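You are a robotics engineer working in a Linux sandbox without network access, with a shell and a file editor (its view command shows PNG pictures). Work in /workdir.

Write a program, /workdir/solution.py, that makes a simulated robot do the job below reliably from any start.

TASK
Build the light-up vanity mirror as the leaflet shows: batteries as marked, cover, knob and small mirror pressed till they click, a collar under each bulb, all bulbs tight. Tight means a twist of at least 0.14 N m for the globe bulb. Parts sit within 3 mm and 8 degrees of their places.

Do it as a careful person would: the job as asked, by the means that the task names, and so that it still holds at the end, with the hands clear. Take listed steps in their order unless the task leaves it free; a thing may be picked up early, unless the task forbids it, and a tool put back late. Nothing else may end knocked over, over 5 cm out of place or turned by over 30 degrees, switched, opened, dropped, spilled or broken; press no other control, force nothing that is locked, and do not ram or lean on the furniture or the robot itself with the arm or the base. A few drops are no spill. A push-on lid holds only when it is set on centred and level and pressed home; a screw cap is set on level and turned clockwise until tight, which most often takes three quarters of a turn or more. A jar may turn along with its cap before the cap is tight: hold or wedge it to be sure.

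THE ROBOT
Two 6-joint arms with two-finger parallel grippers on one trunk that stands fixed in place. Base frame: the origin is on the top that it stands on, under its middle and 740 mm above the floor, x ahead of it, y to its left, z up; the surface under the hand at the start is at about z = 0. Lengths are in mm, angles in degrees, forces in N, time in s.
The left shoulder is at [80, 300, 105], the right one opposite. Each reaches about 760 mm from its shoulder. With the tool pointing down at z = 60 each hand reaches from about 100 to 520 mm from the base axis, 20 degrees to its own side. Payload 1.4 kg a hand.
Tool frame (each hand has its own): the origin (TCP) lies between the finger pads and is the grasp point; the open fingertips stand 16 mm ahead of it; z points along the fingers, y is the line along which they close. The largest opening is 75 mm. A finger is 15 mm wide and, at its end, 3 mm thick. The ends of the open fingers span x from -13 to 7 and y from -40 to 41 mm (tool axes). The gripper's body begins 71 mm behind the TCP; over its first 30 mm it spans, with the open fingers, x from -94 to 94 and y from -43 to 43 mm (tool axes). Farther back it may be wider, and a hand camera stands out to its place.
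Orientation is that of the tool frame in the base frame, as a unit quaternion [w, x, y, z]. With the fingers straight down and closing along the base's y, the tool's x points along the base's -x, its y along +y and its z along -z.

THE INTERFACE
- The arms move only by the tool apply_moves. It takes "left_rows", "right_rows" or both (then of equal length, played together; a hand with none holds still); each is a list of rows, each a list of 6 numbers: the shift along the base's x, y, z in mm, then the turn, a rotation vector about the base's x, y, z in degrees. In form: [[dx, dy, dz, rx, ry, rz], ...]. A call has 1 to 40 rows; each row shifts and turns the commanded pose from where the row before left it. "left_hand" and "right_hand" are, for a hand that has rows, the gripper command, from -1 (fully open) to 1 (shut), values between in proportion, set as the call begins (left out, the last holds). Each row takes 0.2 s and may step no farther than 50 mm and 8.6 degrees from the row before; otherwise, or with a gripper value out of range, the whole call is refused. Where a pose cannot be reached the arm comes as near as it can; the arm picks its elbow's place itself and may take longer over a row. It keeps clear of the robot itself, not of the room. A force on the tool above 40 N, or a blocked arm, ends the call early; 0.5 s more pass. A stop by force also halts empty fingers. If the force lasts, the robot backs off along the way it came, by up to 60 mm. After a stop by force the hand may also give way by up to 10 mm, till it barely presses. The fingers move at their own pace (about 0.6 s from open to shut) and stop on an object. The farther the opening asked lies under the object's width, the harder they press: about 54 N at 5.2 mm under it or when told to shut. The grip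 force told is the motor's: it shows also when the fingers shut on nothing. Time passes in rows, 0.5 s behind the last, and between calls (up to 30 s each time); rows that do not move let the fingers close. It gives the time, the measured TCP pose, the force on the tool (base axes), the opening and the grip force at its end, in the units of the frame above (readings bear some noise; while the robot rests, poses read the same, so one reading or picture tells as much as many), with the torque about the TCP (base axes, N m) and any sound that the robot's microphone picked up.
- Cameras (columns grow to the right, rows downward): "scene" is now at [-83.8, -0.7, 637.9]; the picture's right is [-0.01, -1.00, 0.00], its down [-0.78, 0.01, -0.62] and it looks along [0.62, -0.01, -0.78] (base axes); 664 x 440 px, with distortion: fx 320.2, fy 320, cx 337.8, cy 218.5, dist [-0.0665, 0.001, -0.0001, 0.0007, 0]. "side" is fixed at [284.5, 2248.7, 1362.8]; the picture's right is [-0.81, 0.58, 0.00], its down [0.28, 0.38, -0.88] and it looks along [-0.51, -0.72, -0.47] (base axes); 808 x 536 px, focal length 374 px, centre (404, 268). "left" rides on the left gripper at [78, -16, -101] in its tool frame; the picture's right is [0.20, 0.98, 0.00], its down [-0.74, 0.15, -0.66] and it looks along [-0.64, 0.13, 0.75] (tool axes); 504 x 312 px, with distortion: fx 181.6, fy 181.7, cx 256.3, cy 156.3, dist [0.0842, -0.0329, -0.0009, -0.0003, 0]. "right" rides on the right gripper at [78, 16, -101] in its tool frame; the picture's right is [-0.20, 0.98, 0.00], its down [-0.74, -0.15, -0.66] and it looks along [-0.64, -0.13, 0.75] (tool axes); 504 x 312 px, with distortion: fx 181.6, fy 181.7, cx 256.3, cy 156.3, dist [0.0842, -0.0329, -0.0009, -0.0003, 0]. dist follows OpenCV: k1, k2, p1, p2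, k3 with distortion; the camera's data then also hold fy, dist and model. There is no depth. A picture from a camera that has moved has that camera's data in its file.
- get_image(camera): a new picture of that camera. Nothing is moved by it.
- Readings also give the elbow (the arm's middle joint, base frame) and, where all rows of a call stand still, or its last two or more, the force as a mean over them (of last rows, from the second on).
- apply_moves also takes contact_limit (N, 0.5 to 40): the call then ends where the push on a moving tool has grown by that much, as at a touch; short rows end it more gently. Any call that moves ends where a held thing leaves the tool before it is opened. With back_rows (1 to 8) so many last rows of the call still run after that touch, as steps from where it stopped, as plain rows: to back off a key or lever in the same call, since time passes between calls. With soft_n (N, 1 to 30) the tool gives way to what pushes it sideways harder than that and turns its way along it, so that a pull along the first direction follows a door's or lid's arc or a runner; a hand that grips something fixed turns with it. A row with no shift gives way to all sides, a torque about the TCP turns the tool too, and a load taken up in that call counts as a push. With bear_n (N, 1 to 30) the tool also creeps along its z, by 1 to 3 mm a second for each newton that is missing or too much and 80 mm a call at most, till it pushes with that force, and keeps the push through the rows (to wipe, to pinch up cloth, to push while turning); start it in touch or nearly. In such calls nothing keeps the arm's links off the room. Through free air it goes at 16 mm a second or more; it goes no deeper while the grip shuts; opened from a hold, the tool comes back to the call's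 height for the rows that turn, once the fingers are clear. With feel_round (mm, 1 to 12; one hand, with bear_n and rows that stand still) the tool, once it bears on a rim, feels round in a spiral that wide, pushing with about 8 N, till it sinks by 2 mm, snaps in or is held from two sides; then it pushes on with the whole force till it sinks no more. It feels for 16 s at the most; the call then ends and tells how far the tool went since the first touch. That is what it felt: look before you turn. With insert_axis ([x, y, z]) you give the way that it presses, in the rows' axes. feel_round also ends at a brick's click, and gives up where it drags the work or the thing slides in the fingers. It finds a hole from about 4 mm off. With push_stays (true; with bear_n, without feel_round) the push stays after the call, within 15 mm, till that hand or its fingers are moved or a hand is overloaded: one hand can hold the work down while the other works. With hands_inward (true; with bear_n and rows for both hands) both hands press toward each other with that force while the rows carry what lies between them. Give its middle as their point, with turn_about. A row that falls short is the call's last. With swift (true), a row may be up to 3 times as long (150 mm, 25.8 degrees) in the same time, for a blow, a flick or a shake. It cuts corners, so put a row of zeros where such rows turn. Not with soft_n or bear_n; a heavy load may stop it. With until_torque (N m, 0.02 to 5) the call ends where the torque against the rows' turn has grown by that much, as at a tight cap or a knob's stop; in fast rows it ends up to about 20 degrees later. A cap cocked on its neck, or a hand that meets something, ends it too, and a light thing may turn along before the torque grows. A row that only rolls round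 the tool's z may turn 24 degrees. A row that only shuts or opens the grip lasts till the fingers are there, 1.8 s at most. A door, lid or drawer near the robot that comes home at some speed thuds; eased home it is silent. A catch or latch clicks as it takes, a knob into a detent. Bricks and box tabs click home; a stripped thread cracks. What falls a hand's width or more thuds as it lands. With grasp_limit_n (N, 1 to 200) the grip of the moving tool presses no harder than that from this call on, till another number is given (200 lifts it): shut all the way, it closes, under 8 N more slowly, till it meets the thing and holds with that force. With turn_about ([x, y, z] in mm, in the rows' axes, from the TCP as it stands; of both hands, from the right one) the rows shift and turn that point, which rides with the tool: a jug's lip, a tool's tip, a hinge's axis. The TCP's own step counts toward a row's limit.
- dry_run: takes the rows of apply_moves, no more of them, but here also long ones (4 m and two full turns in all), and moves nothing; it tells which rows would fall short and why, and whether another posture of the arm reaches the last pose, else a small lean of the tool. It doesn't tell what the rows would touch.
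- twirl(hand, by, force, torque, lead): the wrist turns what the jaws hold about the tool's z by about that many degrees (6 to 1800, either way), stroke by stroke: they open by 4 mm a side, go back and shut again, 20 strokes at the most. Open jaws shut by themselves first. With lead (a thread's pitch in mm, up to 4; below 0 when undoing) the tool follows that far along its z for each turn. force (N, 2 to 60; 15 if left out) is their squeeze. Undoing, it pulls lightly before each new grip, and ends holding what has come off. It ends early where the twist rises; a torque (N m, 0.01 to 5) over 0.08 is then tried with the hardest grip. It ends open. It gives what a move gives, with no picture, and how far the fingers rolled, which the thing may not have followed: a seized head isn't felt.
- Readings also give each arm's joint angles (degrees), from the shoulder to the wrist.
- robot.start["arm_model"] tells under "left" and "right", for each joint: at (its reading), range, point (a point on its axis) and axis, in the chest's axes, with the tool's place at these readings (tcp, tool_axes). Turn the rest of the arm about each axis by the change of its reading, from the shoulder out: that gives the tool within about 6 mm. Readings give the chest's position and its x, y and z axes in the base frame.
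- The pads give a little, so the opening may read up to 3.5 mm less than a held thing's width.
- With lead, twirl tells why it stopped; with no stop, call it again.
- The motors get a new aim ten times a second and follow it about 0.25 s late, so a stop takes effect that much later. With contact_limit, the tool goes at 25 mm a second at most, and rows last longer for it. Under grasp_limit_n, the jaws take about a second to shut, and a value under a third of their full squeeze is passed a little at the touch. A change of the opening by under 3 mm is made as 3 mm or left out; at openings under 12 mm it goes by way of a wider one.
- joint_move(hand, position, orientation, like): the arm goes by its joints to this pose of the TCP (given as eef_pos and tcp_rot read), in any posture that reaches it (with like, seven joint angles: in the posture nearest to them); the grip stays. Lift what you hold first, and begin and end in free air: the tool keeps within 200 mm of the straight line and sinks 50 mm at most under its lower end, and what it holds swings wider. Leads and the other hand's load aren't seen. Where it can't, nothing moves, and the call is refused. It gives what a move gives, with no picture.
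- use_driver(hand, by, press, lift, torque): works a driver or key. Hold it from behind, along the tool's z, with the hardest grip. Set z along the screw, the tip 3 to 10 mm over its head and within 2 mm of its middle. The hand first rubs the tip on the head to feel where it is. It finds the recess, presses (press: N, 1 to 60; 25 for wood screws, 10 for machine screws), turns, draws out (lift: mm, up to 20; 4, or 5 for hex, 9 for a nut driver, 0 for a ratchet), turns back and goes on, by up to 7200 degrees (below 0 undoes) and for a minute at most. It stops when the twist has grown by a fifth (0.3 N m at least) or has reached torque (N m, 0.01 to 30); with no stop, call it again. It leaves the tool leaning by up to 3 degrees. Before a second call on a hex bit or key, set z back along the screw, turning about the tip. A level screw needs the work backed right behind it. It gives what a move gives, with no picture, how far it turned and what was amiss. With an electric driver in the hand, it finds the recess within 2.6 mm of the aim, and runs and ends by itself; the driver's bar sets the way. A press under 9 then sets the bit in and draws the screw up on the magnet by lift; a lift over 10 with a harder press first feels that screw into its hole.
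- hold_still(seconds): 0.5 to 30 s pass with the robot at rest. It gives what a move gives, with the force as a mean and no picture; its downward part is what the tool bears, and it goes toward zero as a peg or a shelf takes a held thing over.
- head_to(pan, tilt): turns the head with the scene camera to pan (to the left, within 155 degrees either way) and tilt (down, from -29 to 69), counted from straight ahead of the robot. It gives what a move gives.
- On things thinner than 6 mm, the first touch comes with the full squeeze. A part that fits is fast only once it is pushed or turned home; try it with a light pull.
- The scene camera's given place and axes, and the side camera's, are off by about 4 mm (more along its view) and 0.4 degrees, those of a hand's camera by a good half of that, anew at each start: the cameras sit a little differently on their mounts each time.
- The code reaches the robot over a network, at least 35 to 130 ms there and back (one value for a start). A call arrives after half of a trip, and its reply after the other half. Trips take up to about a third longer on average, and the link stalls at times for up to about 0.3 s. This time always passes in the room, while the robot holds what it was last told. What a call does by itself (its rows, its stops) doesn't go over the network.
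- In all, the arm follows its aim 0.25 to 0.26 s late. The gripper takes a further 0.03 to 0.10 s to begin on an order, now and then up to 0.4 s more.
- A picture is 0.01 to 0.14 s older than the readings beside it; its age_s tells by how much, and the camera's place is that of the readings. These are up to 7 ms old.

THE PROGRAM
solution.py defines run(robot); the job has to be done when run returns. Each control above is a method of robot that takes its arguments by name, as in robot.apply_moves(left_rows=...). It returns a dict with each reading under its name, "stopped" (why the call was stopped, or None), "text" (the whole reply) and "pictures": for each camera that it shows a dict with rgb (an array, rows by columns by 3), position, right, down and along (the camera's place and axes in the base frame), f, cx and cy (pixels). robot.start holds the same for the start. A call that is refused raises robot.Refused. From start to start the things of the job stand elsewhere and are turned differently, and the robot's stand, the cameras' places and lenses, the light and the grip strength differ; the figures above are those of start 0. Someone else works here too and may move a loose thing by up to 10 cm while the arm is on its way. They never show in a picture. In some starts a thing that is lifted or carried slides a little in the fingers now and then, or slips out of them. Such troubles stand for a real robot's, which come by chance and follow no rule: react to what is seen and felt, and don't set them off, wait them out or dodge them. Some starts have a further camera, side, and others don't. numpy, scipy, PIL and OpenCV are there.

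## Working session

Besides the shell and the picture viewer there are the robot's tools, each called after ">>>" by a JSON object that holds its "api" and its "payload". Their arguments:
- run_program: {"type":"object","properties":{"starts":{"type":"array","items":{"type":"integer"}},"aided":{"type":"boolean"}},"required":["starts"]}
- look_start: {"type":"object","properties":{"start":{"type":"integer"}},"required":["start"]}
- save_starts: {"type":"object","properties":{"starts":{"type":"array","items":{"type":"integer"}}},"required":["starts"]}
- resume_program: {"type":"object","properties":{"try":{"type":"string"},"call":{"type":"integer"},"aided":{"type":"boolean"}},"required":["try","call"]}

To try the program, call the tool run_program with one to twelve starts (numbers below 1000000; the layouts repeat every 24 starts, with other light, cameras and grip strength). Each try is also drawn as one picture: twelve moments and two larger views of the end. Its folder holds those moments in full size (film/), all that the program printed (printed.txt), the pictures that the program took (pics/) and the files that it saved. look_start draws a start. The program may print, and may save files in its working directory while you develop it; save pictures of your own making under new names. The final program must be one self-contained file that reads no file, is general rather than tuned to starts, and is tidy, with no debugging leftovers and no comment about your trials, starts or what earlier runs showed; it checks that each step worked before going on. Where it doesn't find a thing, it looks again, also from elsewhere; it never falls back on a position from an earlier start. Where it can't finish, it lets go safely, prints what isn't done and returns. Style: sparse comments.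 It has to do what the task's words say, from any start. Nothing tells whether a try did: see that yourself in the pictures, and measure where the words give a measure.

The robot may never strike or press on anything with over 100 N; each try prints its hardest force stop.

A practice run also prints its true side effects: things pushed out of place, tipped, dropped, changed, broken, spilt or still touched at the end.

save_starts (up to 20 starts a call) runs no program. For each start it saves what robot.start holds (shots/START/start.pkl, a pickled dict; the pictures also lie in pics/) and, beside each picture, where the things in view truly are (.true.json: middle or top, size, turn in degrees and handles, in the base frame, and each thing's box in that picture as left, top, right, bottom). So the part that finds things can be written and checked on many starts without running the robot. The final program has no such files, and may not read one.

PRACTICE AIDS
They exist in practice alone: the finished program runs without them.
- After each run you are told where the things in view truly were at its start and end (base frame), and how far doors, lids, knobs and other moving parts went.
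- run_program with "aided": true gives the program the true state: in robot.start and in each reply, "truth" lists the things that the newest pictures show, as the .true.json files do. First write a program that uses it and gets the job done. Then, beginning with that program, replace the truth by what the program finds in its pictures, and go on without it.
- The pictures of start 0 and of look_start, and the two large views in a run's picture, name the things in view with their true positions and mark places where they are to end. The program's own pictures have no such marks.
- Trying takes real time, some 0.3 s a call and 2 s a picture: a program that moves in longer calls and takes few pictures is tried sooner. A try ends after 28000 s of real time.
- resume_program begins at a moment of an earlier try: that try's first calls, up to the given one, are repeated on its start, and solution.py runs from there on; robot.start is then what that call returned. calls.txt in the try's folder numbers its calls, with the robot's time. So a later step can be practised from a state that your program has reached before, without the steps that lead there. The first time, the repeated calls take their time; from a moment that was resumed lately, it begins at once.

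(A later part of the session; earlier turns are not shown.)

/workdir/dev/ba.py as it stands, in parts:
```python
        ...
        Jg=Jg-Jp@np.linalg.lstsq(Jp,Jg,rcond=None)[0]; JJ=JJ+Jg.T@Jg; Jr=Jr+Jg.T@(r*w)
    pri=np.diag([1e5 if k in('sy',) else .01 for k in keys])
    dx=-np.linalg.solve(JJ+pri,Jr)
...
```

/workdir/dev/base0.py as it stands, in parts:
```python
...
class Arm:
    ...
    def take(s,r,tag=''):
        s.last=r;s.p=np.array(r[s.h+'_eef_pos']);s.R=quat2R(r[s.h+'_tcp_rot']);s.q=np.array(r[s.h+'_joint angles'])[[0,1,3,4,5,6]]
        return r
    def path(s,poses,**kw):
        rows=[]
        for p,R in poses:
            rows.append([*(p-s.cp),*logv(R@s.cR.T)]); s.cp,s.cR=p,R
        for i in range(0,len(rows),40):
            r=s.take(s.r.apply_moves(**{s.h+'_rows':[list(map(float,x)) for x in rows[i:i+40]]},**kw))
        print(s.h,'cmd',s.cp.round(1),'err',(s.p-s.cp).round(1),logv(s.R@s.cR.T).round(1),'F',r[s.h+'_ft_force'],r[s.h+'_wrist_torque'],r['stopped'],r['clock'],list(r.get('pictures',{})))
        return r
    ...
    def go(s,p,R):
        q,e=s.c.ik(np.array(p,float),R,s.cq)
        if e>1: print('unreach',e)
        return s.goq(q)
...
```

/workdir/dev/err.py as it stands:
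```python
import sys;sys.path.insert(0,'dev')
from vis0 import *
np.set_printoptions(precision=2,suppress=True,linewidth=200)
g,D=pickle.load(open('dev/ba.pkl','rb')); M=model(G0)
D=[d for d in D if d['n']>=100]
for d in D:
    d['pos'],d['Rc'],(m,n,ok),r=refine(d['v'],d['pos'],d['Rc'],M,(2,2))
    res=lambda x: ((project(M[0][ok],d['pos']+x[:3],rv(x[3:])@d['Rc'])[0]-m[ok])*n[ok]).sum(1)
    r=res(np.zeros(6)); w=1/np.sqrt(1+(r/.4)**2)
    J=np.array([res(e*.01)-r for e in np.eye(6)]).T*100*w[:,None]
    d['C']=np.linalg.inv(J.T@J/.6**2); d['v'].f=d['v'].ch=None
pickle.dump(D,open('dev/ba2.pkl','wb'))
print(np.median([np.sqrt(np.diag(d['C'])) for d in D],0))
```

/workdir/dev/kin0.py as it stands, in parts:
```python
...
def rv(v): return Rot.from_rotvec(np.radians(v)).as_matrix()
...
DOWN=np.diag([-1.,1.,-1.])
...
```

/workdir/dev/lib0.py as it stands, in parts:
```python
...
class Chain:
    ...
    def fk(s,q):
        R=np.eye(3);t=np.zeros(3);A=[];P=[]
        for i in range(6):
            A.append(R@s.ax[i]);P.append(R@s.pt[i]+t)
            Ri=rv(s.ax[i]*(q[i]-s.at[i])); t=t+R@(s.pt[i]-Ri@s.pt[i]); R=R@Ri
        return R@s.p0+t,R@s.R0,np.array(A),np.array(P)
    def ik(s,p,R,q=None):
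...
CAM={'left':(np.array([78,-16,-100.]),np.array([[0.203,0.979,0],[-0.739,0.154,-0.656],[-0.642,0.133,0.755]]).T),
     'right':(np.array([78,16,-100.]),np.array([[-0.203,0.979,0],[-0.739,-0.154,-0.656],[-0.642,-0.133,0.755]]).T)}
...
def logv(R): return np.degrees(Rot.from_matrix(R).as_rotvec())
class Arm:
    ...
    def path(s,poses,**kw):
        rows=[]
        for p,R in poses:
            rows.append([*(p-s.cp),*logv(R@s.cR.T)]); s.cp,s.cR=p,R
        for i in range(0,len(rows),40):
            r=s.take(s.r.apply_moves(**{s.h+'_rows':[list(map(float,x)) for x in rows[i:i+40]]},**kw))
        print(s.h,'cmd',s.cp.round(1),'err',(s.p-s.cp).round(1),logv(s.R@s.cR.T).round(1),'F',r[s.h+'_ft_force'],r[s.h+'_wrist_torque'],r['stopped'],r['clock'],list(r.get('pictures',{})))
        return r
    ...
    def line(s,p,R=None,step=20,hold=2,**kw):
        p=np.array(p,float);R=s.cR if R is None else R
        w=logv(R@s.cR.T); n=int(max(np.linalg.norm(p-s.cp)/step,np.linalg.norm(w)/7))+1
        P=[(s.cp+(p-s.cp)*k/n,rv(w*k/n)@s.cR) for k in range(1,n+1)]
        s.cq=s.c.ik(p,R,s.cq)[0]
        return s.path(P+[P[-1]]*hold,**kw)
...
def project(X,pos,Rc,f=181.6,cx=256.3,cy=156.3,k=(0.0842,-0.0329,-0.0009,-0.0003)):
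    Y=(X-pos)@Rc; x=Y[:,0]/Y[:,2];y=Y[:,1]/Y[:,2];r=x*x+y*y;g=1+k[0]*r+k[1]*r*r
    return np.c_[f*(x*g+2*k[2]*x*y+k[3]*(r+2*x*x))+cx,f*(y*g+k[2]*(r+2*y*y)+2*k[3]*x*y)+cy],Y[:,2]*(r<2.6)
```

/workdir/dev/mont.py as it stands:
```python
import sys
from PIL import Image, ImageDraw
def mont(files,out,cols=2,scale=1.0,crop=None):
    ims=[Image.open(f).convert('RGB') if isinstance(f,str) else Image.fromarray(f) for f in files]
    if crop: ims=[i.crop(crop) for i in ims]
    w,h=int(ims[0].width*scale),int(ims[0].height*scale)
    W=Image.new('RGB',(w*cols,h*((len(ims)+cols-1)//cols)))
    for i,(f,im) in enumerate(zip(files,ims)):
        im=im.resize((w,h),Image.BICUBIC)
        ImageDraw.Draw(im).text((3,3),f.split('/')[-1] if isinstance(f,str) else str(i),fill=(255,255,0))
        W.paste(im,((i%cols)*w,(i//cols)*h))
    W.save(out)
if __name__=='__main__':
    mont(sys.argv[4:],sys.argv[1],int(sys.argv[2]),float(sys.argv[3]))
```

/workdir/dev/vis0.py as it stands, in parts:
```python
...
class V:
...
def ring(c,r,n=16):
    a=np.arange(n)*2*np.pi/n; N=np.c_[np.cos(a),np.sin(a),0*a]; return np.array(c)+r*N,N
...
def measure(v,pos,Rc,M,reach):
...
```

```bash
cd /workdir; cat > dev/err3.py <<'E'
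import sys;sys.path.insert(0,'dev')
from vis0 import *
from scipy.optimize import minimize
np.set_printoptions(precision=2,suppress=True,linewidth=220)
D=pickle.load(open('dev/ba2.pkl','rb'))
def grav(c,q):
    p,R,A,P=c.fk(q)
    com=[(P[1]+P[2])/2,(P[2]+P[3])/2,(P[3]+P[4])/2,P[5],p+R@[-40,0,-95]]; ms=[1.47,.98,.47,.4,.75]
    return np.array([sum(m*9.81e-3*np.cross(x-P[i],[0,0,-1])@A[i] for k,(m,x) in enumerate(zip(ms,com)) if k+1>=i) for i in range(6)]),A,P,p
S=[]
for s in (0,4,5,21):
    st=pickle.load(open(f'shots/{s}/start.pkl','rb'))
    for h in ('left','right'):
        c=Chain(st['arm_model'][h],np.array([0,0,105.])); Ts=[];ys=[];Cs=[];Js=[]
        for d in D:
            if d['s']!=s or d['e']['h']!=h or d['n']<120: continue
            e=d['e'];v=d['v'];tau,A,P,p=grav(c,e['q'])
            J=np.vstack([np.cross(A,v.pos-P).T*np.pi/180,A.T])
            y=np.r_[d['pos']+d['F']-v.pos,logv(d['Rc']@v.Rc.T)]
            if abs(y[3:]).max()>7: continue
            HE=np.kron(np.eye(2),e['R']); er=c.ik(e['cp'],e['cR'],e['q'])[0]-e['q']
            T={'off':J,'het':HE[:,:3],'her':HE[:,3:],'sag':(J*tau)[:,1:3],'sagw':(J*tau)[:,3:],'sgn':(J*np.tanh(tau/.05))[:,1:],'bt':np.eye(6)[:,:3],'br':np.vstack([np.cross(np.eye(3),v.pos-P[0]).T*np.pi/180,np.eye(3)])[:,:2],
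               'len':np.vstack([np.array([P[2]-P[1],P[3]-P[2],p-P[3]]).T*.01,np.zeros((3,3))]),'gain':J*(e['q']-c.at)*.01,
               'sin':np.hstack([J*np.sin(np.radians(e['q'])),J*np.cos(np.radians(e['q']))]),
               'err':J*er, 'serr':J*np.tanh(er/.1),'warp':np.kron(np.eye(6)[:,:3],(p-[350,300 if h=='left' else -300,120])[None]*.01)}
            Ts.append(T);ys.append(y);Cs.append(d['C']);Js.append(J)
        S.append(({k:np.vstack([t[k] for t in Ts]) for k in T},np.concatenate(ys),Cs,Js))
from scipy.linalg import block_diag
keys=list(T)
def nll(x,show=False):
    s=np.exp(x);tot=0
    for T,y,Cs,Js in S:
        K=sum(a*a*T[k]@T[k].T for k,a in zip(keys,s))+block_diag(*[C*s[-4]**2+np.diag([s[-3]]*3+[s[-2]]*3)**2+J@J.T*s[-1]**2 for C,J in zip(Cs,Js)])
        al=np.linalg.solve(K,y);tot+=y@al+np.linalg.slogdet(K)[1]
        if show: print({k:(a*a*T[k].T@al).round(2).tolist() for k,a in zip(keys,s) if k in('off','sag','sagw','bt','br','err','serr','len')})
    return tot
o=minimize(nll,np.log(np.r_[np.full(len(keys),.5),1,.3,.05,.05]),method='L-BFGS-B',bounds=[(-5,4)]*(len(keys)+4))
print(o.fun,dict(zip(keys+['C','t','r','j'],np.exp(o.x).round(3).tolist())));nll(o.x,True)
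E
python3 dev/err3.py
```

```text
-176.72074455514132 {'off': 1.18, 'het': 1.467, 'her': 0.171, 'sag': 0.053, 'sagw': 0.088, 'sgn': 0.206, 'bt': 6.581, 'br': 0.501, 'len': 1.323, 'gain': 0.007, 'sin': 0.066, 'err': 0.027, 'serr': 0.069, 'warp': 0.078, 'C': 1.027, 't': 0.008, 'r': 0.025, 'j': 0.04}
{'off': [-0.05, -0.48, 0.28, -1.37, -0.2, 0.31], 'sag': [0.05, -0.01], 'sagw': [0.0, 0.02, 0.0], 'bt': [-8.7, 3.88, -0.48], 'br': [0.13, -0.16], 'len': [1.42, 1.64, -0.36], 'err': [-0.01, -0.0, -0.0, 0.01, -0.0, -0.0], 'serr': [-0.14, -0.04, -0.0, -0.02, -0.04, -0.04]}
{'off': [-0.0, 0.46, -0.63, -3.0, 0.48, 0.13], 'sag': [0.06, 0.03], 'sagw': [0.04, 0.01, 0.0], 'bt': [-18.76, -2.78, -1.4], 'br': [-0.1, -0.99], 'len': [1.47, 1.15, -0.88], 'err': [0.0, 0.0, 0.0, 0.01, -0.02, -0.0], 'serr': [-0.08, -0.01, -0.02, -0.05, -0.07, -0.03]}
{'off': [-0.62, 0.25, -0.14, -0.44, -1.25, 1.0], 'sag': [0.06, -0.01], 'sagw': [0.06, 0.06, -0.0], 'bt': [-5.35, 2.81, -1.55], 'br': [-0.09, -0.83], 'len': [1.73, 1.52, 0.5], 'err': [-0.01, -0.01, -0.0, 0.0, 0.0, -0.01], 'serr': [-0.08, -0.02, -0.01, -0.04, -0.02, -0.08]}
{'off': [-0.07, 0.1, -0.47, -1.63, -0.03, -2.76], 'sag': [0.05, 0.01], 'sagw': [-0.01, 0.01, 0.0], 'bt': [-11.22, -2.6, -0.43], 'br': [-0.23, -0.54], 'len': [1.39, 1.54, -0.56], 'err': [-0.02, -0.02, 0.0, -0.0, -0.0, -0.0], 'serr': [-0.08, -0.01, -0.0, -0.03, -0.05, -0.06]}
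{'off': [0.18, 0.37, 0.23, 2.46, 0.96, 0.02], 'sag': [0.05, 0.02], 'sagw': [0.06, 0.0, 0.0], 'bt': [7.2, 2.28, -0.24], 'br': [0.07, -0.99], 'len': [1.22, 1.84, 0.64], 'err': [-0.01, -0.0, -0.0, 0.0, 0.0, -0.0], 'serr': [-0.17, -0.02, 0.03, -0.0, -0.05, -0.03]}
{'off': [-0.45, 0.81, 0.66, 1.63, -0.6, -1.4], 'sag': [-0.0, 0.01], 'sagw': [0.04, -0.0, -0.0], 'bt': [10.96, 0.03, 2.69], 'br': [-0.06, -0.26], 'len': [0.99, -0.43, -0.26], 'err': [-0.0, -0.0, 0.0, -0.01, 0.0, -0.0], 'serr': [-0.07, -0.01, 0.05, -0.11, 0.03, -0.08]}
{'off': [0.17, 0.17, -0.31, 0.34, 0.7, 2.9], 'sag': [0.06, 0.01], 'sagw': [0.02, -0.01, 0.0], 'bt': [-2.31, 3.65, 1.03], 'br': [-0.04, -0.62], 'len': [0.96, 0.75, 1.85], 'err': [-0.01, -0.0, -0.0, -0.0, -0.02, -0.0], 'serr': [-0.1, 0.01, 0.02, -0.03, -0.09, -0.0]}
{'off': [0.19, 0.29, -0.45, -2.13, 1.76, -2.07], 'sag': [0.04, 0.03], 'sagw': [0.04, -0.01, 0.0], 'bt': [-12.87, 1.0, 0.99], 'br': [-0.21, -0.34], 'len': [1.53, 0.78, 0.29], 'err': [-0.0, -0.0, -0.01, 0.01, 0.0, -0.0], 'serr': [-0.16, -0.03, -0.02, 0.01, 0.01, -0.04]}
```

```bash
cd /workdir; python3 - <<'E'
s=open('dev/err3.py').read()
s=s.replace("'err':J*er,","'scale':np.r_[(d['pos']-[0,0,30])*.01,0,0,0][:,None],'foc':np.r_[v.Rc[:,2]*(d['pos'][2]-30)/v.Rc[2,2]*.01,0,0,0][:,None],").replace("'err','serr','len'","'scale','foc','serr','len','sgn'").replace("'off','sag','sagw',","'sag',")
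open('dev/err3.py','w').write(s)
E
python3 dev/err3.py; python3 - <<'E'
import sys;sys.path.insert(0,'/workdir/dev')
from vis0 import *
np.set_printoptions(precision=2,suppress=True,linewidth=220)
D=pickle.load(open('/workdir/dev/ba2.pkl','rb'))
# triangulate rack holes
for hx in (-95,-10,75):
  for hy in (-240,240):
    obs=[]
    for d in D:
        if d['n']<130: continue
        v=V(d['e']['r']['pictures'][d['e']['h']],d['e']['h'])
        X,N=ring([hx,hy,29],7,14); m,n,ok=measure(v,d['pos'],d['Rc'],(X,N,np.array(['L']*14),np.ones(14)),3)
        if ok.sum()>=13: obs.append((d,m[ok],n[ok],N[ok]))
    f=lambda x: np.concatenate([((project(x[:3]+x[3]*N,d['pos'],d['Rc'])[0]-m)*n).sum(1) for d,m,n,N in obs])
    o=least_squares(f,[hx,hy,29,7.],loss='cauchy',f_scale=.3); print(hx,hy,len(obs),o.x,np.median(abs(o.fun)))
E
```

```text
-204.65122160565863 {'off': 1.165, 'het': 1.758, 'her': 0.17, 'sag': 0.059, 'sagw': 0.22, 'sgn': 0.182, 'bt': 5.594, 'br': 0.521, 'len': 0.012, 'gain': 0.007, 'sin': 0.078, 'scale': 1.346, 'foc': 0.031, 'serr': 0.069, 'warp': 0.071, 'C': 1.0, 't': 0.008, 'r': 0.007, 'j': 0.043}
{'sag': [0.05, -0.0], 'sgn': [-0.01, 0.01, -0.03, 0.07, 0.04], 'bt': [-4.28, 0.42, -0.29], 'br': [0.14, -0.15], 'len': [-0.0, 0.0, -0.0], 'scale': [1.51], 'foc': [0.01], 'serr': [-0.14, -0.04, -0.0, -0.01, -0.04, -0.05]}
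{'sag': [0.08, 0.04], 'sgn': [0.0, -0.01, -0.07, 0.08, 0.29], 'bt': [-14.85, 2.26, -0.7], 'br': [-0.04, -1.02], 'len': [0.0, -0.0, -0.0], 'scale': [1.45], 'foc': [0.01], 'serr': [-0.07, -0.02, -0.01, -0.05, -0.07, -0.04]}
{'sag': [0.08, -0.01], 'sgn': [0.0, -0.0, 0.02, 0.08, -0.1], 'bt': [-1.68, 0.04, -1.89], 'br': [-0.11, -0.89], 'len': [0.0, -0.0, -0.0], 'scale': [1.56], 'foc': [0.0], 'serr': [-0.09, -0.02, 0.0, -0.04, -0.01, -0.08]}
{'sag': [0.05, 0.01], 'sgn': [-0.0, -0.01, -0.04, 0.08, 0.17], 'bt': [-7.73, 3.09, -0.25], 'br': [-0.25, -0.58], 'len': [0.0, 0.0, -0.0], 'scale': [1.37], 'foc': [0.01], 'serr': [-0.08, -0.02, 0.01, -0.04, -0.04, -0.06]}
{'sag': [0.04, 0.01], 'sgn': [0.01, 0.01, 0.06, 0.15, 0.05], 'bt': [11.46, -1.75, -0.8], 'br': [0.05, -1.03], 'len': [-0.0, 0.0, 0.0], 'scale': [1.37], 'foc': [0.0], 'serr': [-0.17, -0.03, 0.03, 0.0, -0.06, -0.03]}
{'sag': [-0.01, 0.01], 'sgn': [0.01, 0.01, 0.37, 0.03, -0.04], 'bt': [11.24, 0.85, 3.14], 'br': [0.0, -0.2], 'len': [0.0, -0.0, -0.0], 'scale': [0.33], 'foc': [0.0], 'serr': [-0.07, -0.02, 0.05, -0.12, 0.04, -0.08]}
{'sag': [0.06, 0.01], 'sgn': [-0.0, 0.0, -0.0, 0.11, 0.08], 'bt': [0.9, 1.21, -0.13], 'br': [-0.03, -0.65], 'len': [0.0, -0.0, 0.0], 'scale': [1.16], 'foc': [-0.01], 'serr': [-0.1, 0.01, 0.01, -0.03, -0.1, -0.0]}
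{'sag': [0.05, 0.02], 'sgn': [-0.0, -0.01, 0.17, 0.17, 0.04], 'bt': [-9.22, 5.17, 0.55], 'br': [-0.23, -0.38], 'len': [0.0, -0.0, -0.0], 'scale': [1.28], 'foc': [-0.02], 'serr': [-0.16, -0.03, -0.02, 0.01, 0.01, -0.04]}
-95 -240 2 [ -95.46 -240.4    30.99    7.41] 0.08551541153907834
-95 240 16 [-95.65 242.96  29.54   7.47] 0.14244254170731815
-10 -240 5 [ -10.02 -243.11   29.72    7.24] 0.11446663047051572
-10 240 11 [ -9.72 242.51  29.83   7.36] 0.14883022536002227
75 -240 9 [  76.27 -243.26   29.34    7.14] 0.1398937854050636
75 240 5 [ 76.33 242.69  29.14   7.07] 0.1686196800904384
```

```bash
cd /workdir; sed -i "s/G0=dict(.*/G0=dict(sx0=-45,sx1=26,sx2=97,sy=138,sr=7.1,sz=50,gx0=-66.5,gx1=118.5,gy=106.5,gz=32,hx0=-107,hx1=-93,hz=31,ex=130,ey=169,ez=29.2)/" dev/vis0.py; sed -i "s/if k in('sy',)/if k in('sy','sx1')/" dev/ba.py; python3 dev/ba.py | tail -2; python3 dev/err.py; cat > dev/ov.py <<'E'
import sys;sys.path.insert(0,'dev')
from vis0 import *
from mont import mont
D=pickle.load(open('dev/ba2.pkl','rb'))
def best(X,n,half=22):
    out=[]
    for d in D:
        uv,z=project(np.array([X],float),d['pos'],d['Rc']);u=uv[0].round().astype(int)
        if z[0]>0 and 20<u[0]<484 and 20<u[1]<290 and d['v'].mask[u[1]-15:u[1]+15,u[0]-15:u[0]+15].all(): out.append((np.linalg.norm(d['pos']-X),d))
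    out.sort(key=lambda a:a[0]);ims=[]
    for _,d in out[:n]:
        a=np.array(X)-d['pos'];a/=np.linalg.norm(a);r=np.cross(a,[0,0,1.]);r/=np.linalg.norm(r);dn=np.cross(a,r)
        g=np.mgrid[-half:half:300j,-half:half:300j];W=X+g[1].reshape(-1,1)*r+g[0].reshape(-1,1)*dn
        im=cv2.remap(d['v'].rgb,project(W,d['pos'],d['Rc'])[0].reshape(300,300,2).astype(np.float32),None,cv2.INTER_LANCZOS4)
        cv2.putText(im,str((d['pos']-X).round().astype(int)),(20,14),0,.45,(0,255,0));cv2.circle(im,(150,150),2,(0,255,0),-1);ims.append(im)
    return ims
mont(best([-100,-115,35],6)+best([-22,-62,36],6)+best([-100,-50,36],6,30)+best([-100,4,36],6,30),'v/a.png',6)
E
python3 dev/ov.py
```

```text
{'sx0': -44.95, 'sx1': 26.0, 'sx2': 97.08, 'sy': 138.0, 'sr': 7.05, 'sz': 50.0, 'gx0': -66.28, 'gx1': 119.14, 'gy': 106.4, 'gz': 32.32, 'hx0': -106.7, 'hx1': -93.08, 'hz': 31.05, 'ex': 129.92, 'ey': 168.9, 'ez': 29.3} 0.12260009362963296 110
[(0.78, 76), (0.74, 57)]
[0.7  0.62 0.7  0.11 0.15 0.08]
```

View /workdir/v/a.png

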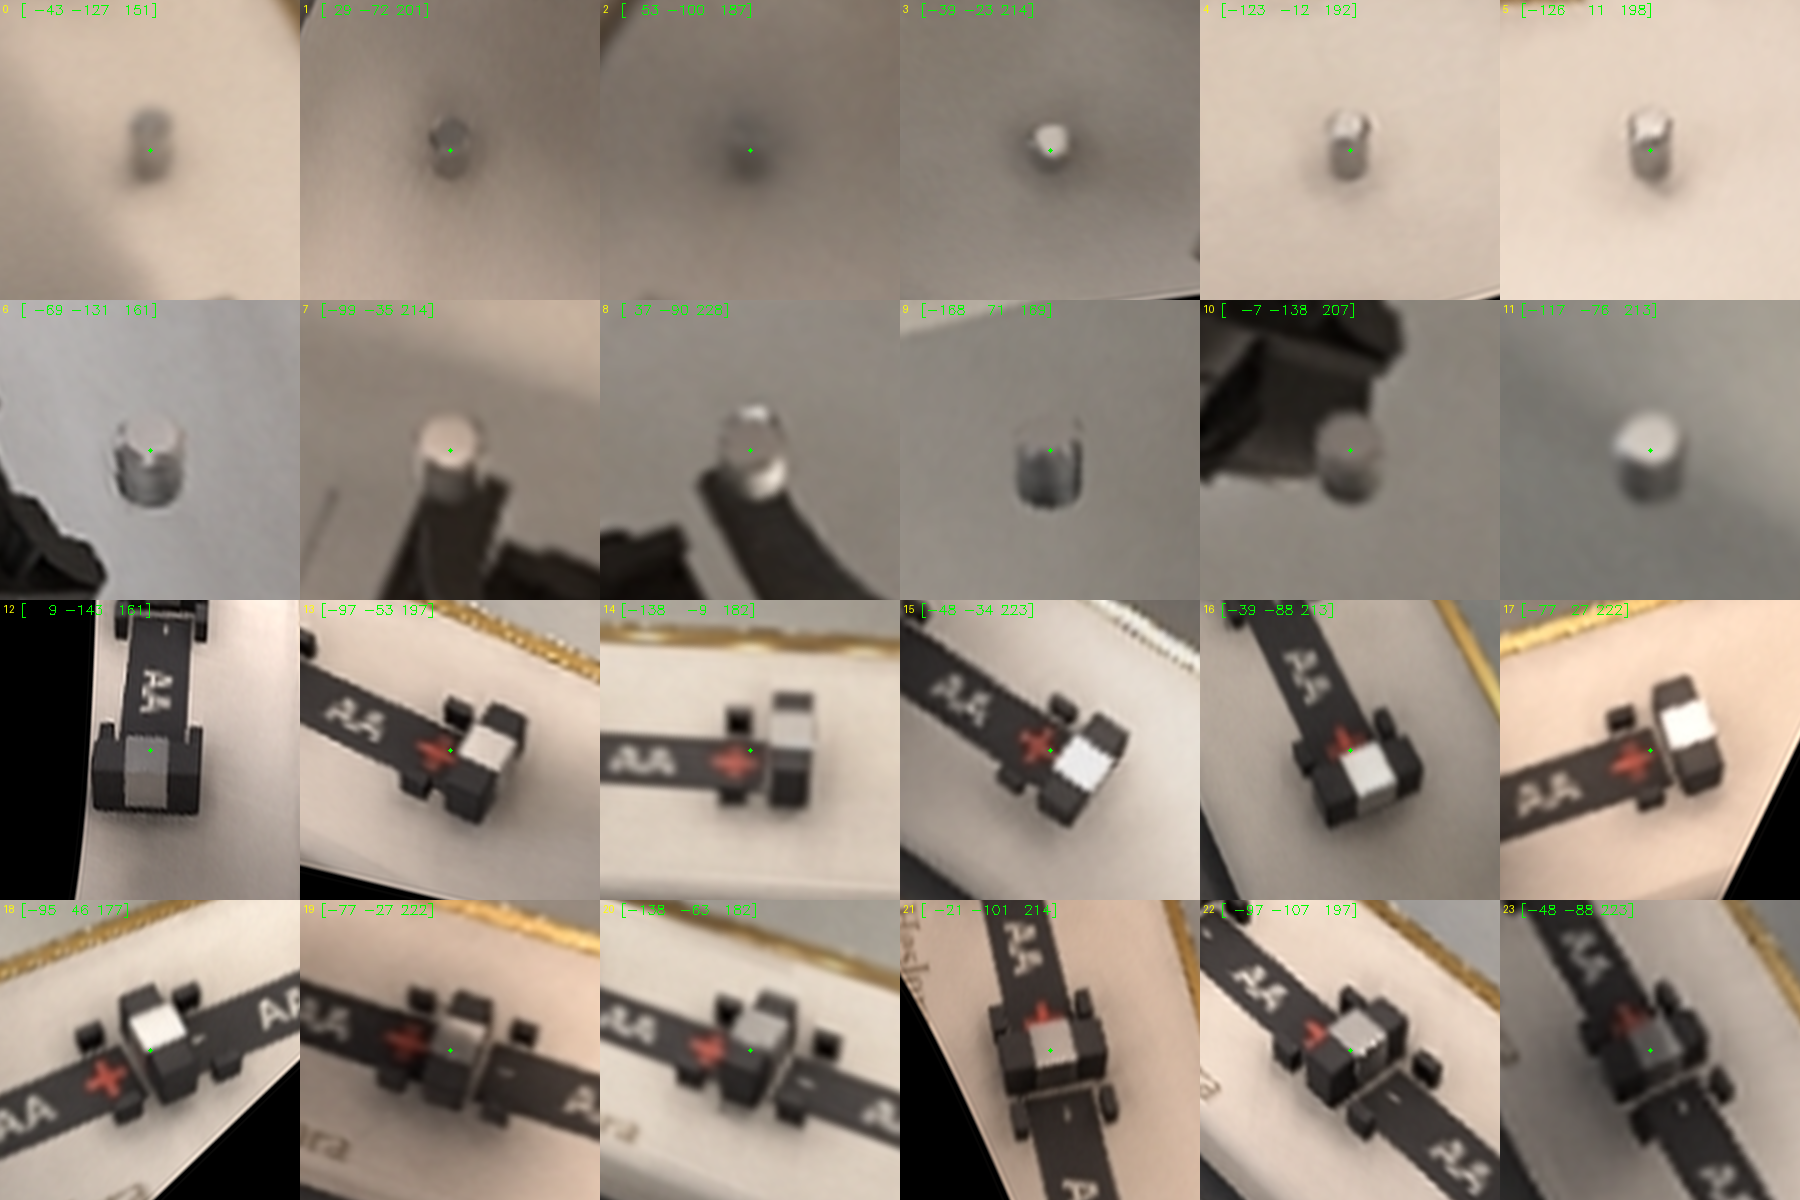

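```bash
cd /workdir; sed -i "s/G0=dict(.*/G0=dict(sx0=-45,sx1=26,sx2=97,sy=138,sr=7.05,sz=50,gx0=-66.3,gx1=119.1,gy=106.4,gz=32.3,hx0=-106.8,hx1=-93.2,hz=31,ex=130,ey=169,ez=29.3)/" dev/vis0.py; cat > dev/ov.py <<'E'
import sys;sys.path.insert(0,'dev')
from vis0 import *
D=pickle.load(open('dev/ba2.pkl','rb'))
def ortho(z,x0,x1,y0,y1,k=6):
    g=np.mgrid[x1:x0:-1/k,y1:y0:-1/k];W=np.c_[g[0].ravel(),g[1].ravel(),np.full(g[0].size,z)];acc=0;ws=0
    for d in D:
        uv,zz=project(W,d['pos'],d['Rc']);u=uv.reshape(*g[0].shape,2).astype(np.float32)
        m=cv2.remap(d['v'].mask,u,None,cv2.INTER_NEAREST)*(zz.reshape(g[0].shape)>0)
        dv=d['pos']-W; dist=np.linalg.norm(dv,axis=1); w=(m*((dv[:,2]/dist)**4/dist**4*1e9).reshape(m.shape))[...,None]
        acc=acc+w*cv2.remap(d['v'].rgb,u,None,cv2.INTER_LANCZOS4);ws=ws+w
    im=np.clip(acc/(ws+1e-9)*1.3,0,255).astype(np.uint8).copy()
    for v in range(y0,y1,10): cv2.line(im,(int((y1-v)*k),0),(int((y1-v)*k),25),(0,255,0)); cv2.putText(im,str(v),(int((y1-v)*k)+2,12),0,.4,(0,0,255))
    for v in range(x0,x1,5): cv2.line(im,(0,int((x1-v)*k)),(60,int((x1-v)*k)),(0,255,0));cv2.putText(im,str(v),(0,int((x1-v)*k)),0,.4,(0,0,255))
    return im
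cv2.imwrite('v/a.png',np.vstack([ortho(z,-120,-80,-130,140) for z in (31,38,41)]+[ortho(42,-35,-10,-130,140)])[...,::-1])
E
python3 dev/ov.py
```

```text
(no output)
```

View /workdir/v/a.png

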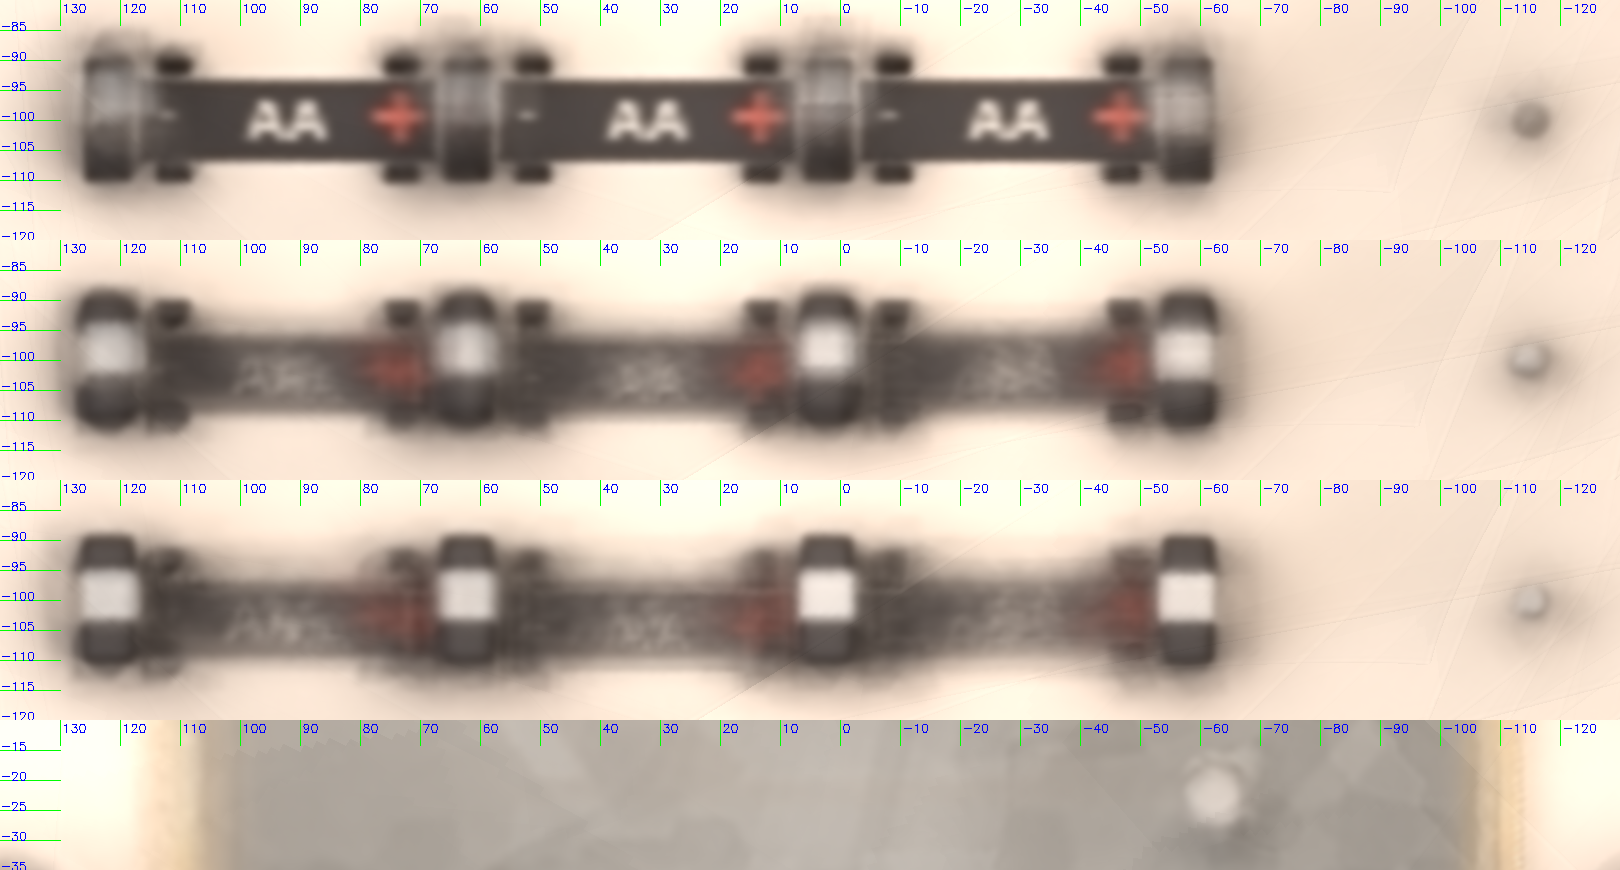

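```bash
cd /workdir; python3 - <<'E'
s=open('dev/base0.py').read()
s=s.replace("        print(s.h,'cmd'","        if VERB: print(s.h,'cmd'").replace("LOG=[]","LOG=[];VERB=False")
s=s.replace("        if e>1: print('unreach',e)","        assert e<1")
open('dev/base0.py','w').write(s)
E
cat > dev/e4.py <<'E'
def run(robot):
    L=Arm(robot,'left'); out=open('out.txt','w')
    np.set_printoptions(precision=2,suppress=True,linewidth=200)
    def rec(t):
        qc=L.c.ik(L.cp,L.cR,L.q)[0]
        print(t,L.last['clock'],'p',L.p,'e',L.p-L.cp,'dq',L.q-qc,'F',L.last['left_ft_force'],file=out)
    L.line([330,300,140],DOWN);rec('go')
    L.line([270,170,130],DOWN);rec('go')
    for i in range(4): L.path([(L.cp,L.cR)]);rec('hold1')
    for i in range(3): L.path([(L.cp,L.cR)]*5);rec('hold5')
    L.take(robot.hold_still(seconds=2));rec('still')
    for ax in range(3):
        for sg in (1,-1):
            for i in range(7):
                L.path([(L.cp+np.eye(3)[ax]*sg,L.cR)]);rec(f'step{ax}{sg:+d}')
    for tgt in ([300,200,110],[250,150,100],[330,130,115]):
        L.line(tgt,DOWN,hold=0);rec('line')
        for i in range(6):
            L.path([(L.cp+(tgt-L.p),rv(logv(DOWN@L.R.T))@L.cR)]);rec(f'fix {(L.p-tgt).round(1)} {logv(L.R@DOWN.T).round(1)}')
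    for i in range(3):
        L.line(L.cp+[0,0,-10],step=2,hold=0);rec('slow down')
    print(L.last['text'],file=out)
    out.close()
E
cat dev/kin0.py dev/base0.py dev/geo0.py dev/e4.py > solution.py
```

```text
(no output)
```

>>> {"api": "run_program", "payload": {"starts": [0], "aided": true}}

```text
start 0: the program ran to its end; ended at 72 s after 76 calls; force stops 0; side effects: none; picture: runs/007_start0/film.png
truly, at the start (base frame, mm): bulb collar middle [201.0, 398.0, 17.0], turned 180.0 degrees; bulb collar middle [307.0, 410.0, 17.0], turned -89.0 degrees; bulb collar middle [408.0, 375.0, 17.0], turned -135.0 degrees; bulb collar middle [250.0, -248.0, 17.0], turned -90.0 degrees; bulb collar middle [345.0, -224.0, 17.0], turned -96.0 degrees; bulb collar middle [420.0, -248.0, 17.0], turned -90.0 degrees; globe bulb middle [172.0, 198.0, 16.0], turned -32.0 degrees; globe bulb middle [478.0, 317.0, 25.0], turned -104.0 degrees; globe bulb middle [420.0, 310.0, 44.0], turned -90.0 degrees; globe bulb middle [450.0, -377.0, 21.0], turned -100.0 degrees; globe bulb middle [502.0, -255.0, 25.0], turned -39.0 degrees; globe bulb middle [420.0, -170.0, 44.0], turned -90.0 degrees; battery middle [232.0, -385.0, 12.0], turned -77.0 degrees; battery middle [281.0, -323.0, 15.0], turned -90.0 degrees; battery middle [322.0, -402.0, 7.0], turned 29.0 degrees; battery cover middle [393.0, 493.0, 18.0], turned 3.0 degrees
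truly, at the end (base frame, mm): bulb collar middle [201.0, 398.0, 17.0], turned 180.0 degrees; bulb collar middle [307.0, 410.0, 17.0], turned -89.0 degrees; bulb collar middle [408.0, 375.0, 17.0], turned -135.0 degrees; bulb collar middle [250.0, -248.0, 17.0], turned -90.0 degrees; bulb collar middle [345.0, -224.0, 17.0], turned -96.0 degrees; bulb collar middle [420.0, -248.0, 17.0], turned -90.0 degrees; globe bulb middle [172.0, 198.0, 16.0], turned -32.0 degrees; globe bulb middle [478.0, 317.0, 25.0], turned -104.0 degrees; globe bulb middle [420.0, 310.0, 44.0], turned -90.0 degrees; globe bulb middle [450.0, -377.0, 21.0], turned -100.0 degrees; globe bulb middle [502.0, -255.0, 25.0], turned -39.0 degrees; globe bulb middle [420.0, -170.0, 44.0], turned -90.0 degrees; battery middle [232.0, -385.0, 12.0], turned -77.0 degrees; battery middle [281.0, -323.0, 15.0], turned -90.0 degrees; battery middle [322.0, -402.0, 7.0], turned 29.0 degrees; battery cover middle [393.0, 493.0, 18.0], turned 3.0 degrees
```

```bash
cd /workdir; cut -c1-170 runs/007_start0/out.txt | sed 's/  */ /g; s/\[ /[/g; s/ F .*//' | head -76
```

```text
go 1.8 p [330.9 298.8 137.6] e [0.9 -1.2 -2.4] dq [0. 0.8 -0.24 0.13 -0.4 0.1 ]
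go 4.4 p [268.4 171.7 131.3] e [-1.6 1.7 1.3] dq [-0.4 -0.05 -0.05 0.6 -0.49 -0.51]
hold1 5.2 p [268.4 171.7 131.3] e [-1.6 1.7 1.3] dq [-0.4 -0.05 -0.05 0.6 -0.49 -0.51]
hold1 6.0 p [268.4 171.6 131.3] e [-1.6 1.6 1.3] dq [-0.4 -0.05 -0.05 0.6 -0.49 -0.51]
hold1 6.8 p [268.3 171.6 131.2] e [-1.7 1.6 1.2] dq [-0.4 -0.05 -0.05 0.6 -0.49 -0.51]
hold1 7.6 p [268.3 171.6 131.2] e [-1.7 1.6 1.2] dq [-0.4 -0.05 -0.05 0.6 -0.49 -0.51]
hold5 9.1 p [268.3 171.6 131.2] e [-1.7 1.6 1.2] dq [-0.4 -0.05 -0.05 0.6 -0.49 -0.51]
hold5 10.7 p [268.2 171.6 131.2] e [-1.8 1.6 1.2] dq [-0.4 -0.15 -0.05 0.61 -0.5 -0.51]
hold5 12.3 p [268.1 171.6 131.2] e [-1.9 1.6 1.2] dq [-0.4 -0.15 -0.05 0.61 -0.5 -0.51]
still 14.9 p [268.1 171.5 131.1] e [-1.9 1.5 1.1] dq [-0.4 -0.15 -0.05 0.61 -0.5 -0.41]
step0+1 15.7 p [268. 170.9 131. ] e [-3. 0.9 1. ] dq [-0.21 -0.25 0.15 0.59 -0.5 -0.22]
step0+1 16.5 p [268.1 171.1 131. ] e [-3.9 1.1 1. ] dq [-0.12 -0.44 0.36 0.58 -0.5 -0.22]
step0+1 17.2 p [268.7 170.9 131.2] e [-4.3 0.9 1.2] dq [-0.03 -0.63 0.56 0.37 -0.5 -0.03]
step0+1 18.0 p [269.3 170.8 130.7] e [-4.7 0.8 0.7] dq [0.06 -0.63 0.57 0.46 -0.5 -0.04]
step0+1 18.8 p [269.6 171.1 130.6] e [-5.4 1.1 0.6] dq [0.05 -0.82 0.77 0.45 -0.5 0.05]
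step0+1 19.6 p [270.8 170.4 130.4] e [-5.2 0.4 0.4] dq [0.14 -0.62 0.68 0.43 -0.5 0.13]
step0+1 20.4 p [271.2 170.8 130.4] e [-5.8 0.8 0.4] dq [0.13 -0.81 0.89 0.42 -0.5 0.22]
step0-1 21.2 p [271.1 170.6 130.4] e [-4.9 0.6 0.4] dq [0.04 -0.62 0.68 0.43 -0.5 0.13]
step0-1 22.0 p [271.1 170.5 130.4] e [-3.9 0.5 0.4] dq [-0.05 -0.42 0.38 0.44 -0.5 0.04]
step0-1 22.8 p [270.9 170.3 130.4] e [-3.1 0.3 0.4] dq [-0.04 -0.23 0.27 0.46 -0.5 -0.04]
step0-1 23.6 p [270.9 170.3 130.5] e [-2.1 0.3 0.5] dq [-0.13 -0.03 0.06 0.37 -0.5 -0.13]
step0-1 24.4 p [271.1 169.6 130.5] e [-0.9 -0.4 0.5] dq [-0.12 0.16 -0.14 0.28 -0.5 -0.12]
step0-1 25.2 p [271.1 169.8 130.5] e [0.1 -0.2 0.5] dq [-0.21 0.35 -0.35 0.39 -0.5 -0.21]
step0-1 26.0 p [270.9 169.7 130.5] e [0.9 -0.3 0.5] dq [-0.3 0.45 -0.55 0.41 -0.4 -0.3 ]
step1+1 26.8 p [270.6 170.1 130.1] e [0.6 -0.9 0.1] dq [-0.12 0.54 -0.56 0.31 -0.4 -0.12]
step1+1 27.6 p [270.5 170.2 130.4] e [0.5 -1.8 0.4] dq [0.06 0.64 -0.66 0.41 -0.4 0.05]
step1+1 28.3 p [270.6 170.7 130.7] e [0.6 -2.3 0.7] dq [0.14 0.64 -0.66 0.42 -0.4 0.13]
step1+1 29.1 p [269.7 171.7 130. ] e [-0.3 -2.3 0. ] dq [0.12 0.64 -0.56 0.42 -0.4 0.31]
step1+1 29.9 p [269.7 172.1 130.3] e [-0.3 -2.9 0.3] dq [0.3 0.53 -0.56 0.42 -0.4 0.29]
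step1+1 30.7 p [269.2 174. 129.6] e [-0.8 -2. -0.4] dq [0.18 0.53 -0.36 0.33 -0.4 0.28]
step1+1 31.5 p [269.6 174.9 129.7] e [-0.4 -2.1 -0.3] dq [0.16 0.62 -0.46 0.33 -0.4 0.26]
step1-1 32.3 p [269.6 174.7 129.7] e [-0.4 -1.3 -0.3] dq [-0.02 0.53 -0.36 0.43 -0.4 0.08]
step1-1 33.1 p [269.4 174.5 129.9] e [-0.6 -0.5 -0.1] dq [0. 0.33 -0.26 0.33 -0.4 -0.1 ]
step1-1 33.9 p [268.8 173.7 129.9] e [-1.2 -0.3 -0.1] dq [-0.08 0.24 -0.16 0.32 -0.4 -0.18]
step1-1 34.7 p [268.7 173.5 129.9] e [-1.3 0.5 -0.1] dq [-0.26 0.14 -0.06 0.32 -0.4 -0.27]
step1-1 35.4 p [268.2 172.5 130. ] e [-1.8 0.5 0. ] dq [-0.14 0.04 0.04 0.31 -0.4 -0.25]
step1-1 36.2 p [268.1 171.9 129.6] e [-1.9 0.9 -0.4] dq [-0.22 -0.05 0.14 0.31 -0.4 -0.23]
step1-1 37.1 p [268.1 171.9 129.6] e [-1.9 1.9 -0.4] dq [-0.4 -0.15 0.25 0.31 -0.4 -0.41]
step2+1 37.9 p [267.9 171.8 129.8] e [-2.1 1.8 -1.2] dq [-0.4 -0.05 0.47 0.18 -0.39 -0.41]
step2+1 38.7 p [268.1 171.7 130.1] e [-1.9 1.7 -1.9] dq [-0.4 -0.05 0.6 -0.05 -0.39 -0.41]
step2+1 39.5 p [268.7 171.3 130.7] e [-1.3 1.3 -2.3] dq [-0.4 -0.05 0.73 -0.28 -0.4 -0.41]
step2+1 40.2 p [269.7 170.6 132.8] e [-0.3 0.6 -1.2] dq [-0.3 -0.06 0.36 -0.3 -0.4 -0.4 ]
step2+1 41.0 p [269.1 170.9 132.9] e [-0.9 0.9 -2.1] dq [-0.3 -0.07 0.6 -0.33 -0.4 -0.4 ]
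step2+1 41.8 p [269.1 170.4 133.8] e [-0.9 0.4 -2.2] dq [-0.2 -0.17 0.63 -0.46 -0.4 -0.3 ]
step2+1 42.6 p [269.7 170. 135.6] e [-0.3 0. -1.4] dq [-0.2 -0.08 0.47 -0.39 -0.4 -0.3 ]
step2-1 43.4 p [269.7 170. 135.6] e [-0.3 0. -0.4] dq [-0.2 -0.08 0.23 -0.16 -0.4 -0.3 ]
step2-1 44.3 p [269.8 169.6 135.5] e [-0.2 -0.4 0.5] dq [-0.2 -0.07 -0. -0.03 -0.4 -0.2 ]
step2-1 45.1 p [269.9 169.7 135.5] e [-0.1 -0.3 1.5] dq [-0.2 -0.06 -0.23 0.2 -0.4 -0.2 ]
step2-1 45.8 p [269.9 169.7 135.4] e [-0.1 -0.3 2.4] dq [-0.2 -0.06 -0.47 0.42 -0.4 -0.2 ]
step2-1 46.6 p [269.8 169.6 134.8] e [-0.2 -0.4 2.8] dq [-0.2 -0.06 -0.5 0.55 -0.4 -0.2 ]
step2-1 47.4 p [269.5 169.5 133.4] e [-0.5 -0.5 2.4] dq [-0.1 -0.05 -0.43 0.38 -0.4 -0.1 ]
step2-1 48.2 p [269.5 169.5 133.4] e [-0.5 -0.5 3.4] dq [-0.1 -0.05 -0.66 0.7 -0.4 -0.1 ]
line 49.4 p [297.3 198.7 115.1] e [-2.7 -1.3 5.1] dq [0.11 -1.01 -0.14 0.65 -0.4 0.2 ]
fix [-0.5 0.4 -2.3] [0. 0.7 0.1] 50.2 p [299.5 200.4 107.7] e [-3.2 -0.9 2.8] dq [0.15 -0.59 0.03 0.57 -0.48 0.25]
fix [0.9 0.4 -2.3] [0.1 0.3 0.1] 51.0 p [300.9 200.4 107.7] e [-2.3 -0.5 0.5] dq [-0.03 -0.09 0.11 0.34 -0.51 0.18]
fix [0.8 0.3 -2.2] [0. 0.3 0.1] 51.8 p [300.8 200.3 107.8] e [-1.5 -0.2 -1.7] dq [-0.17 0.33 0.11 0.18 -0.61 0.15]
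fix [0. -0.6 -1.8] [0.1 0.2 -0.1] 52.6 p [300. 199.4 108.2] e [-1.5 -0.8 -3.5] dq [-0.16 0.7 0.15 0.1 -0.63 0.08]
fix [0.4 0.3 1. ] [-0.2 -0.5 0.1] 53.4 p [300.4 200.3 111. ] e [-1.1 -0.5 -2.5] dq [-0.22 0.3 0.35 -0.16 -0.6 0.1 ]
fix [0.3 0.4 0.9] [0. -0.5 -0.2] 54.1 p [300.3 200.4 110.9] e [-0.8 -0.1 -1.6] dq [-0.25 -0.02 0.42 -0.3 -0.56 -0.11]
line 55.5 p [251.2 150.7 100.4] e [1.2 0.7 0.4] dq [-0.26 0.6 -0.58 0.58 0. -0.16]
fix [-0.9 0.1 0. ] [0. 0.1 0. ] 56.4 p [249.1 150.1 100. ] e [0.3 0.8 0.4] dq [-0.2 0.54 -0.55 0.68 0.04 -0.09]
fix [-0.6 0.1 -0.1] [0. 0.1 0. ] 57.1 p [249.4 150.1 99.9] e [-0.3 0.9 0.3] dq [-0.16 0.45 -0.45 0.66 -0.02 -0.05]
fix [-0.6 0.1 -0.1] [0. 0.1 0. ] 57.9 p [249.4 150.1 99.9] e [-0.9 1. 0.2] dq [-0.15 0.42 -0.37 0.71 -0.08 -0.03]
fix [-0.6 0.1 -0.1] [0. 0.1 0. ] 58.7 p [249.4 150.1 99.9] e [-1.5 1.1 0.1] dq [-0.13 0.4 -0.3 0.76 -0.14 -0.02]
fix [1. -0.8 -0.5] [-0.3 -0.3 0. ] 59.5 p [251. 149.2 99.5] e [-0.5 0.3 -0.4] dq [-0.12 0.37 -0.23 0.42 -0.21 -0.01]
fix [0.9 -0.8 -0.5] [-0.2 -0.3 0. ] 60.3 p [250.9 149.2 99.5] e [0.4 -0.5 -0.9] dq [-0.16 0.22 -0.02 -0.12 -0.31 -0.04]
line 61.9 p [327.5 128.8 113.6] e [-2.5 -1.2 -1.4] dq [0.37 -0.84 1.42 -0.99 0. 0.37]
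fix [-0.1 0.6 0.8] [0.1 0.2 0.1] 62.7 p [329.9 130.6 115.8] e [-2.6 -0.6 -0.6] dq [0.24 -0.82 1.14 -0.63 0.02 0.43]
fix [0.7 0.2 0.1] [0.1 0.2 0.2] 63.5 p [330.7 130.2 115.1] e [-1.9 -0.4 -0.5] dq [0.14 -0.47 0.7 -0.29 0.01 0.46]
fix [0.7 0.2 0.2] [0. 0.1 -0.1] 64.3 p [330.7 130.2 115.2] e [-1.2 -0.2 -0.3] dq [0.03 -0.12 0.25 -0.03 -0. 0.27]
fix [0.8 0.2 0.2] [0. 0.1 -0.1] 65.1 p [330.8 130.2 115.2] e [-0.4 -0. -0.1] dq [-0.06 0.11 -0.08 0.17 -0.05 0.07]
fix [1.1 -0.4 0. ] [0. -0.1 -0.2] 65.9 p [331.1 129.6 115. ] e [0.7 -0.4 -0.1] dq [-0.06 0.25 -0.33 0.18 -0.11 -0.05]
fix [0.2 -0.3 -0.7] [0. 0.1 0. ] 66.7 p [330.2 129.7 114.3] e [0.9 -0.7 -0.8] dq [-0.04 0.44 -0.4 0.16 -0.06 -0.06]
slow down 68.5 p [329.7 130.5 105.7] e [0.4 0.1 0.6] dq [-0.04 0.39 -0.61 0.61 -0.06 -0.06]
slow down 70.2 p [328.4 131.3 94.4] e [-0.9 0.9 -0.7] dq [-0.04 0.26 -0.11 0.34 -0.06 -0.06]
slow down 72.0 p [329.5 130.9 85.9] e [0.2 0.5 0.8] dq [-0.14 0.05 -0.2 0.26 -0.06 -0.06]
```

```bash
cd /workdir; cat > dev/ov.py <<'E'
import sys;sys.path.insert(0,'dev')
from vis0 import *
from mont import mont
np.set_printoptions(precision=1,suppress=True,linewidth=220)
ims=[]
for s in (0,4,5,21):
    L=pickle.load(open(f'runs/006_start{s}/log.pkl','rb'))
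    for h in ('left','right'):
        E=[e for e in L if e['h']==h and e['tag']=='cal']
        a=np.array([e['r']['pictures'][h]['rgb'] for e in E]).astype(np.float32)
        m=np.percentile(a,70,axis=0).astype(np.uint8)[100:170,185:330]
        m=cv2.resize(m,None,fx=6,fy=6,interpolation=cv2.INTER_CUBIC)
        e=E[0];P=e['r']['pictures'][h];Rc=np.array([P['right'],P['down'],P['along']]).T
        X=np.array([[x,y,z] for y in (-37.5,37.5) for x,z in((0,0),(0,16),(7,16),(-7,0),(7,0))],float)
        for u in project(X@e['R'].T+e['p'],P['position'],Rc)[0]: cv2.circle(m,tuple(((u-[185,100]+.5)*6).astype(int).tolist()),3,(0,255,0),-1)
        for u in project(X,*CAM[h])[0]: cv2.circle(m,tuple(((u-[185,100]+.5)*6).astype(int).tolist()),2,(255,0,0),-1)
        print(s,h,np.mean([e['R'].T@(e['r']['pictures'][h]['position']-e['p']) for e in E],0))
        ims.append(m)
mont(ims,'v/a.png',2,.8)
E
python3 dev/ov.py
```

```text
0 left [  78.2  -16.  -100.1]
0 right [  78.    15.4 -100.3]
4 left [ 78.1 -16.3 -99.8]
4 right [  79.1   16.2 -101.3]
5 left [  78.1  -16.3 -100.1]
5 right [  78.9   16.  -101. ]
21 left [ 78.1 -16.1 -99.7]
21 right [  79.    15.1 -100.8]
```

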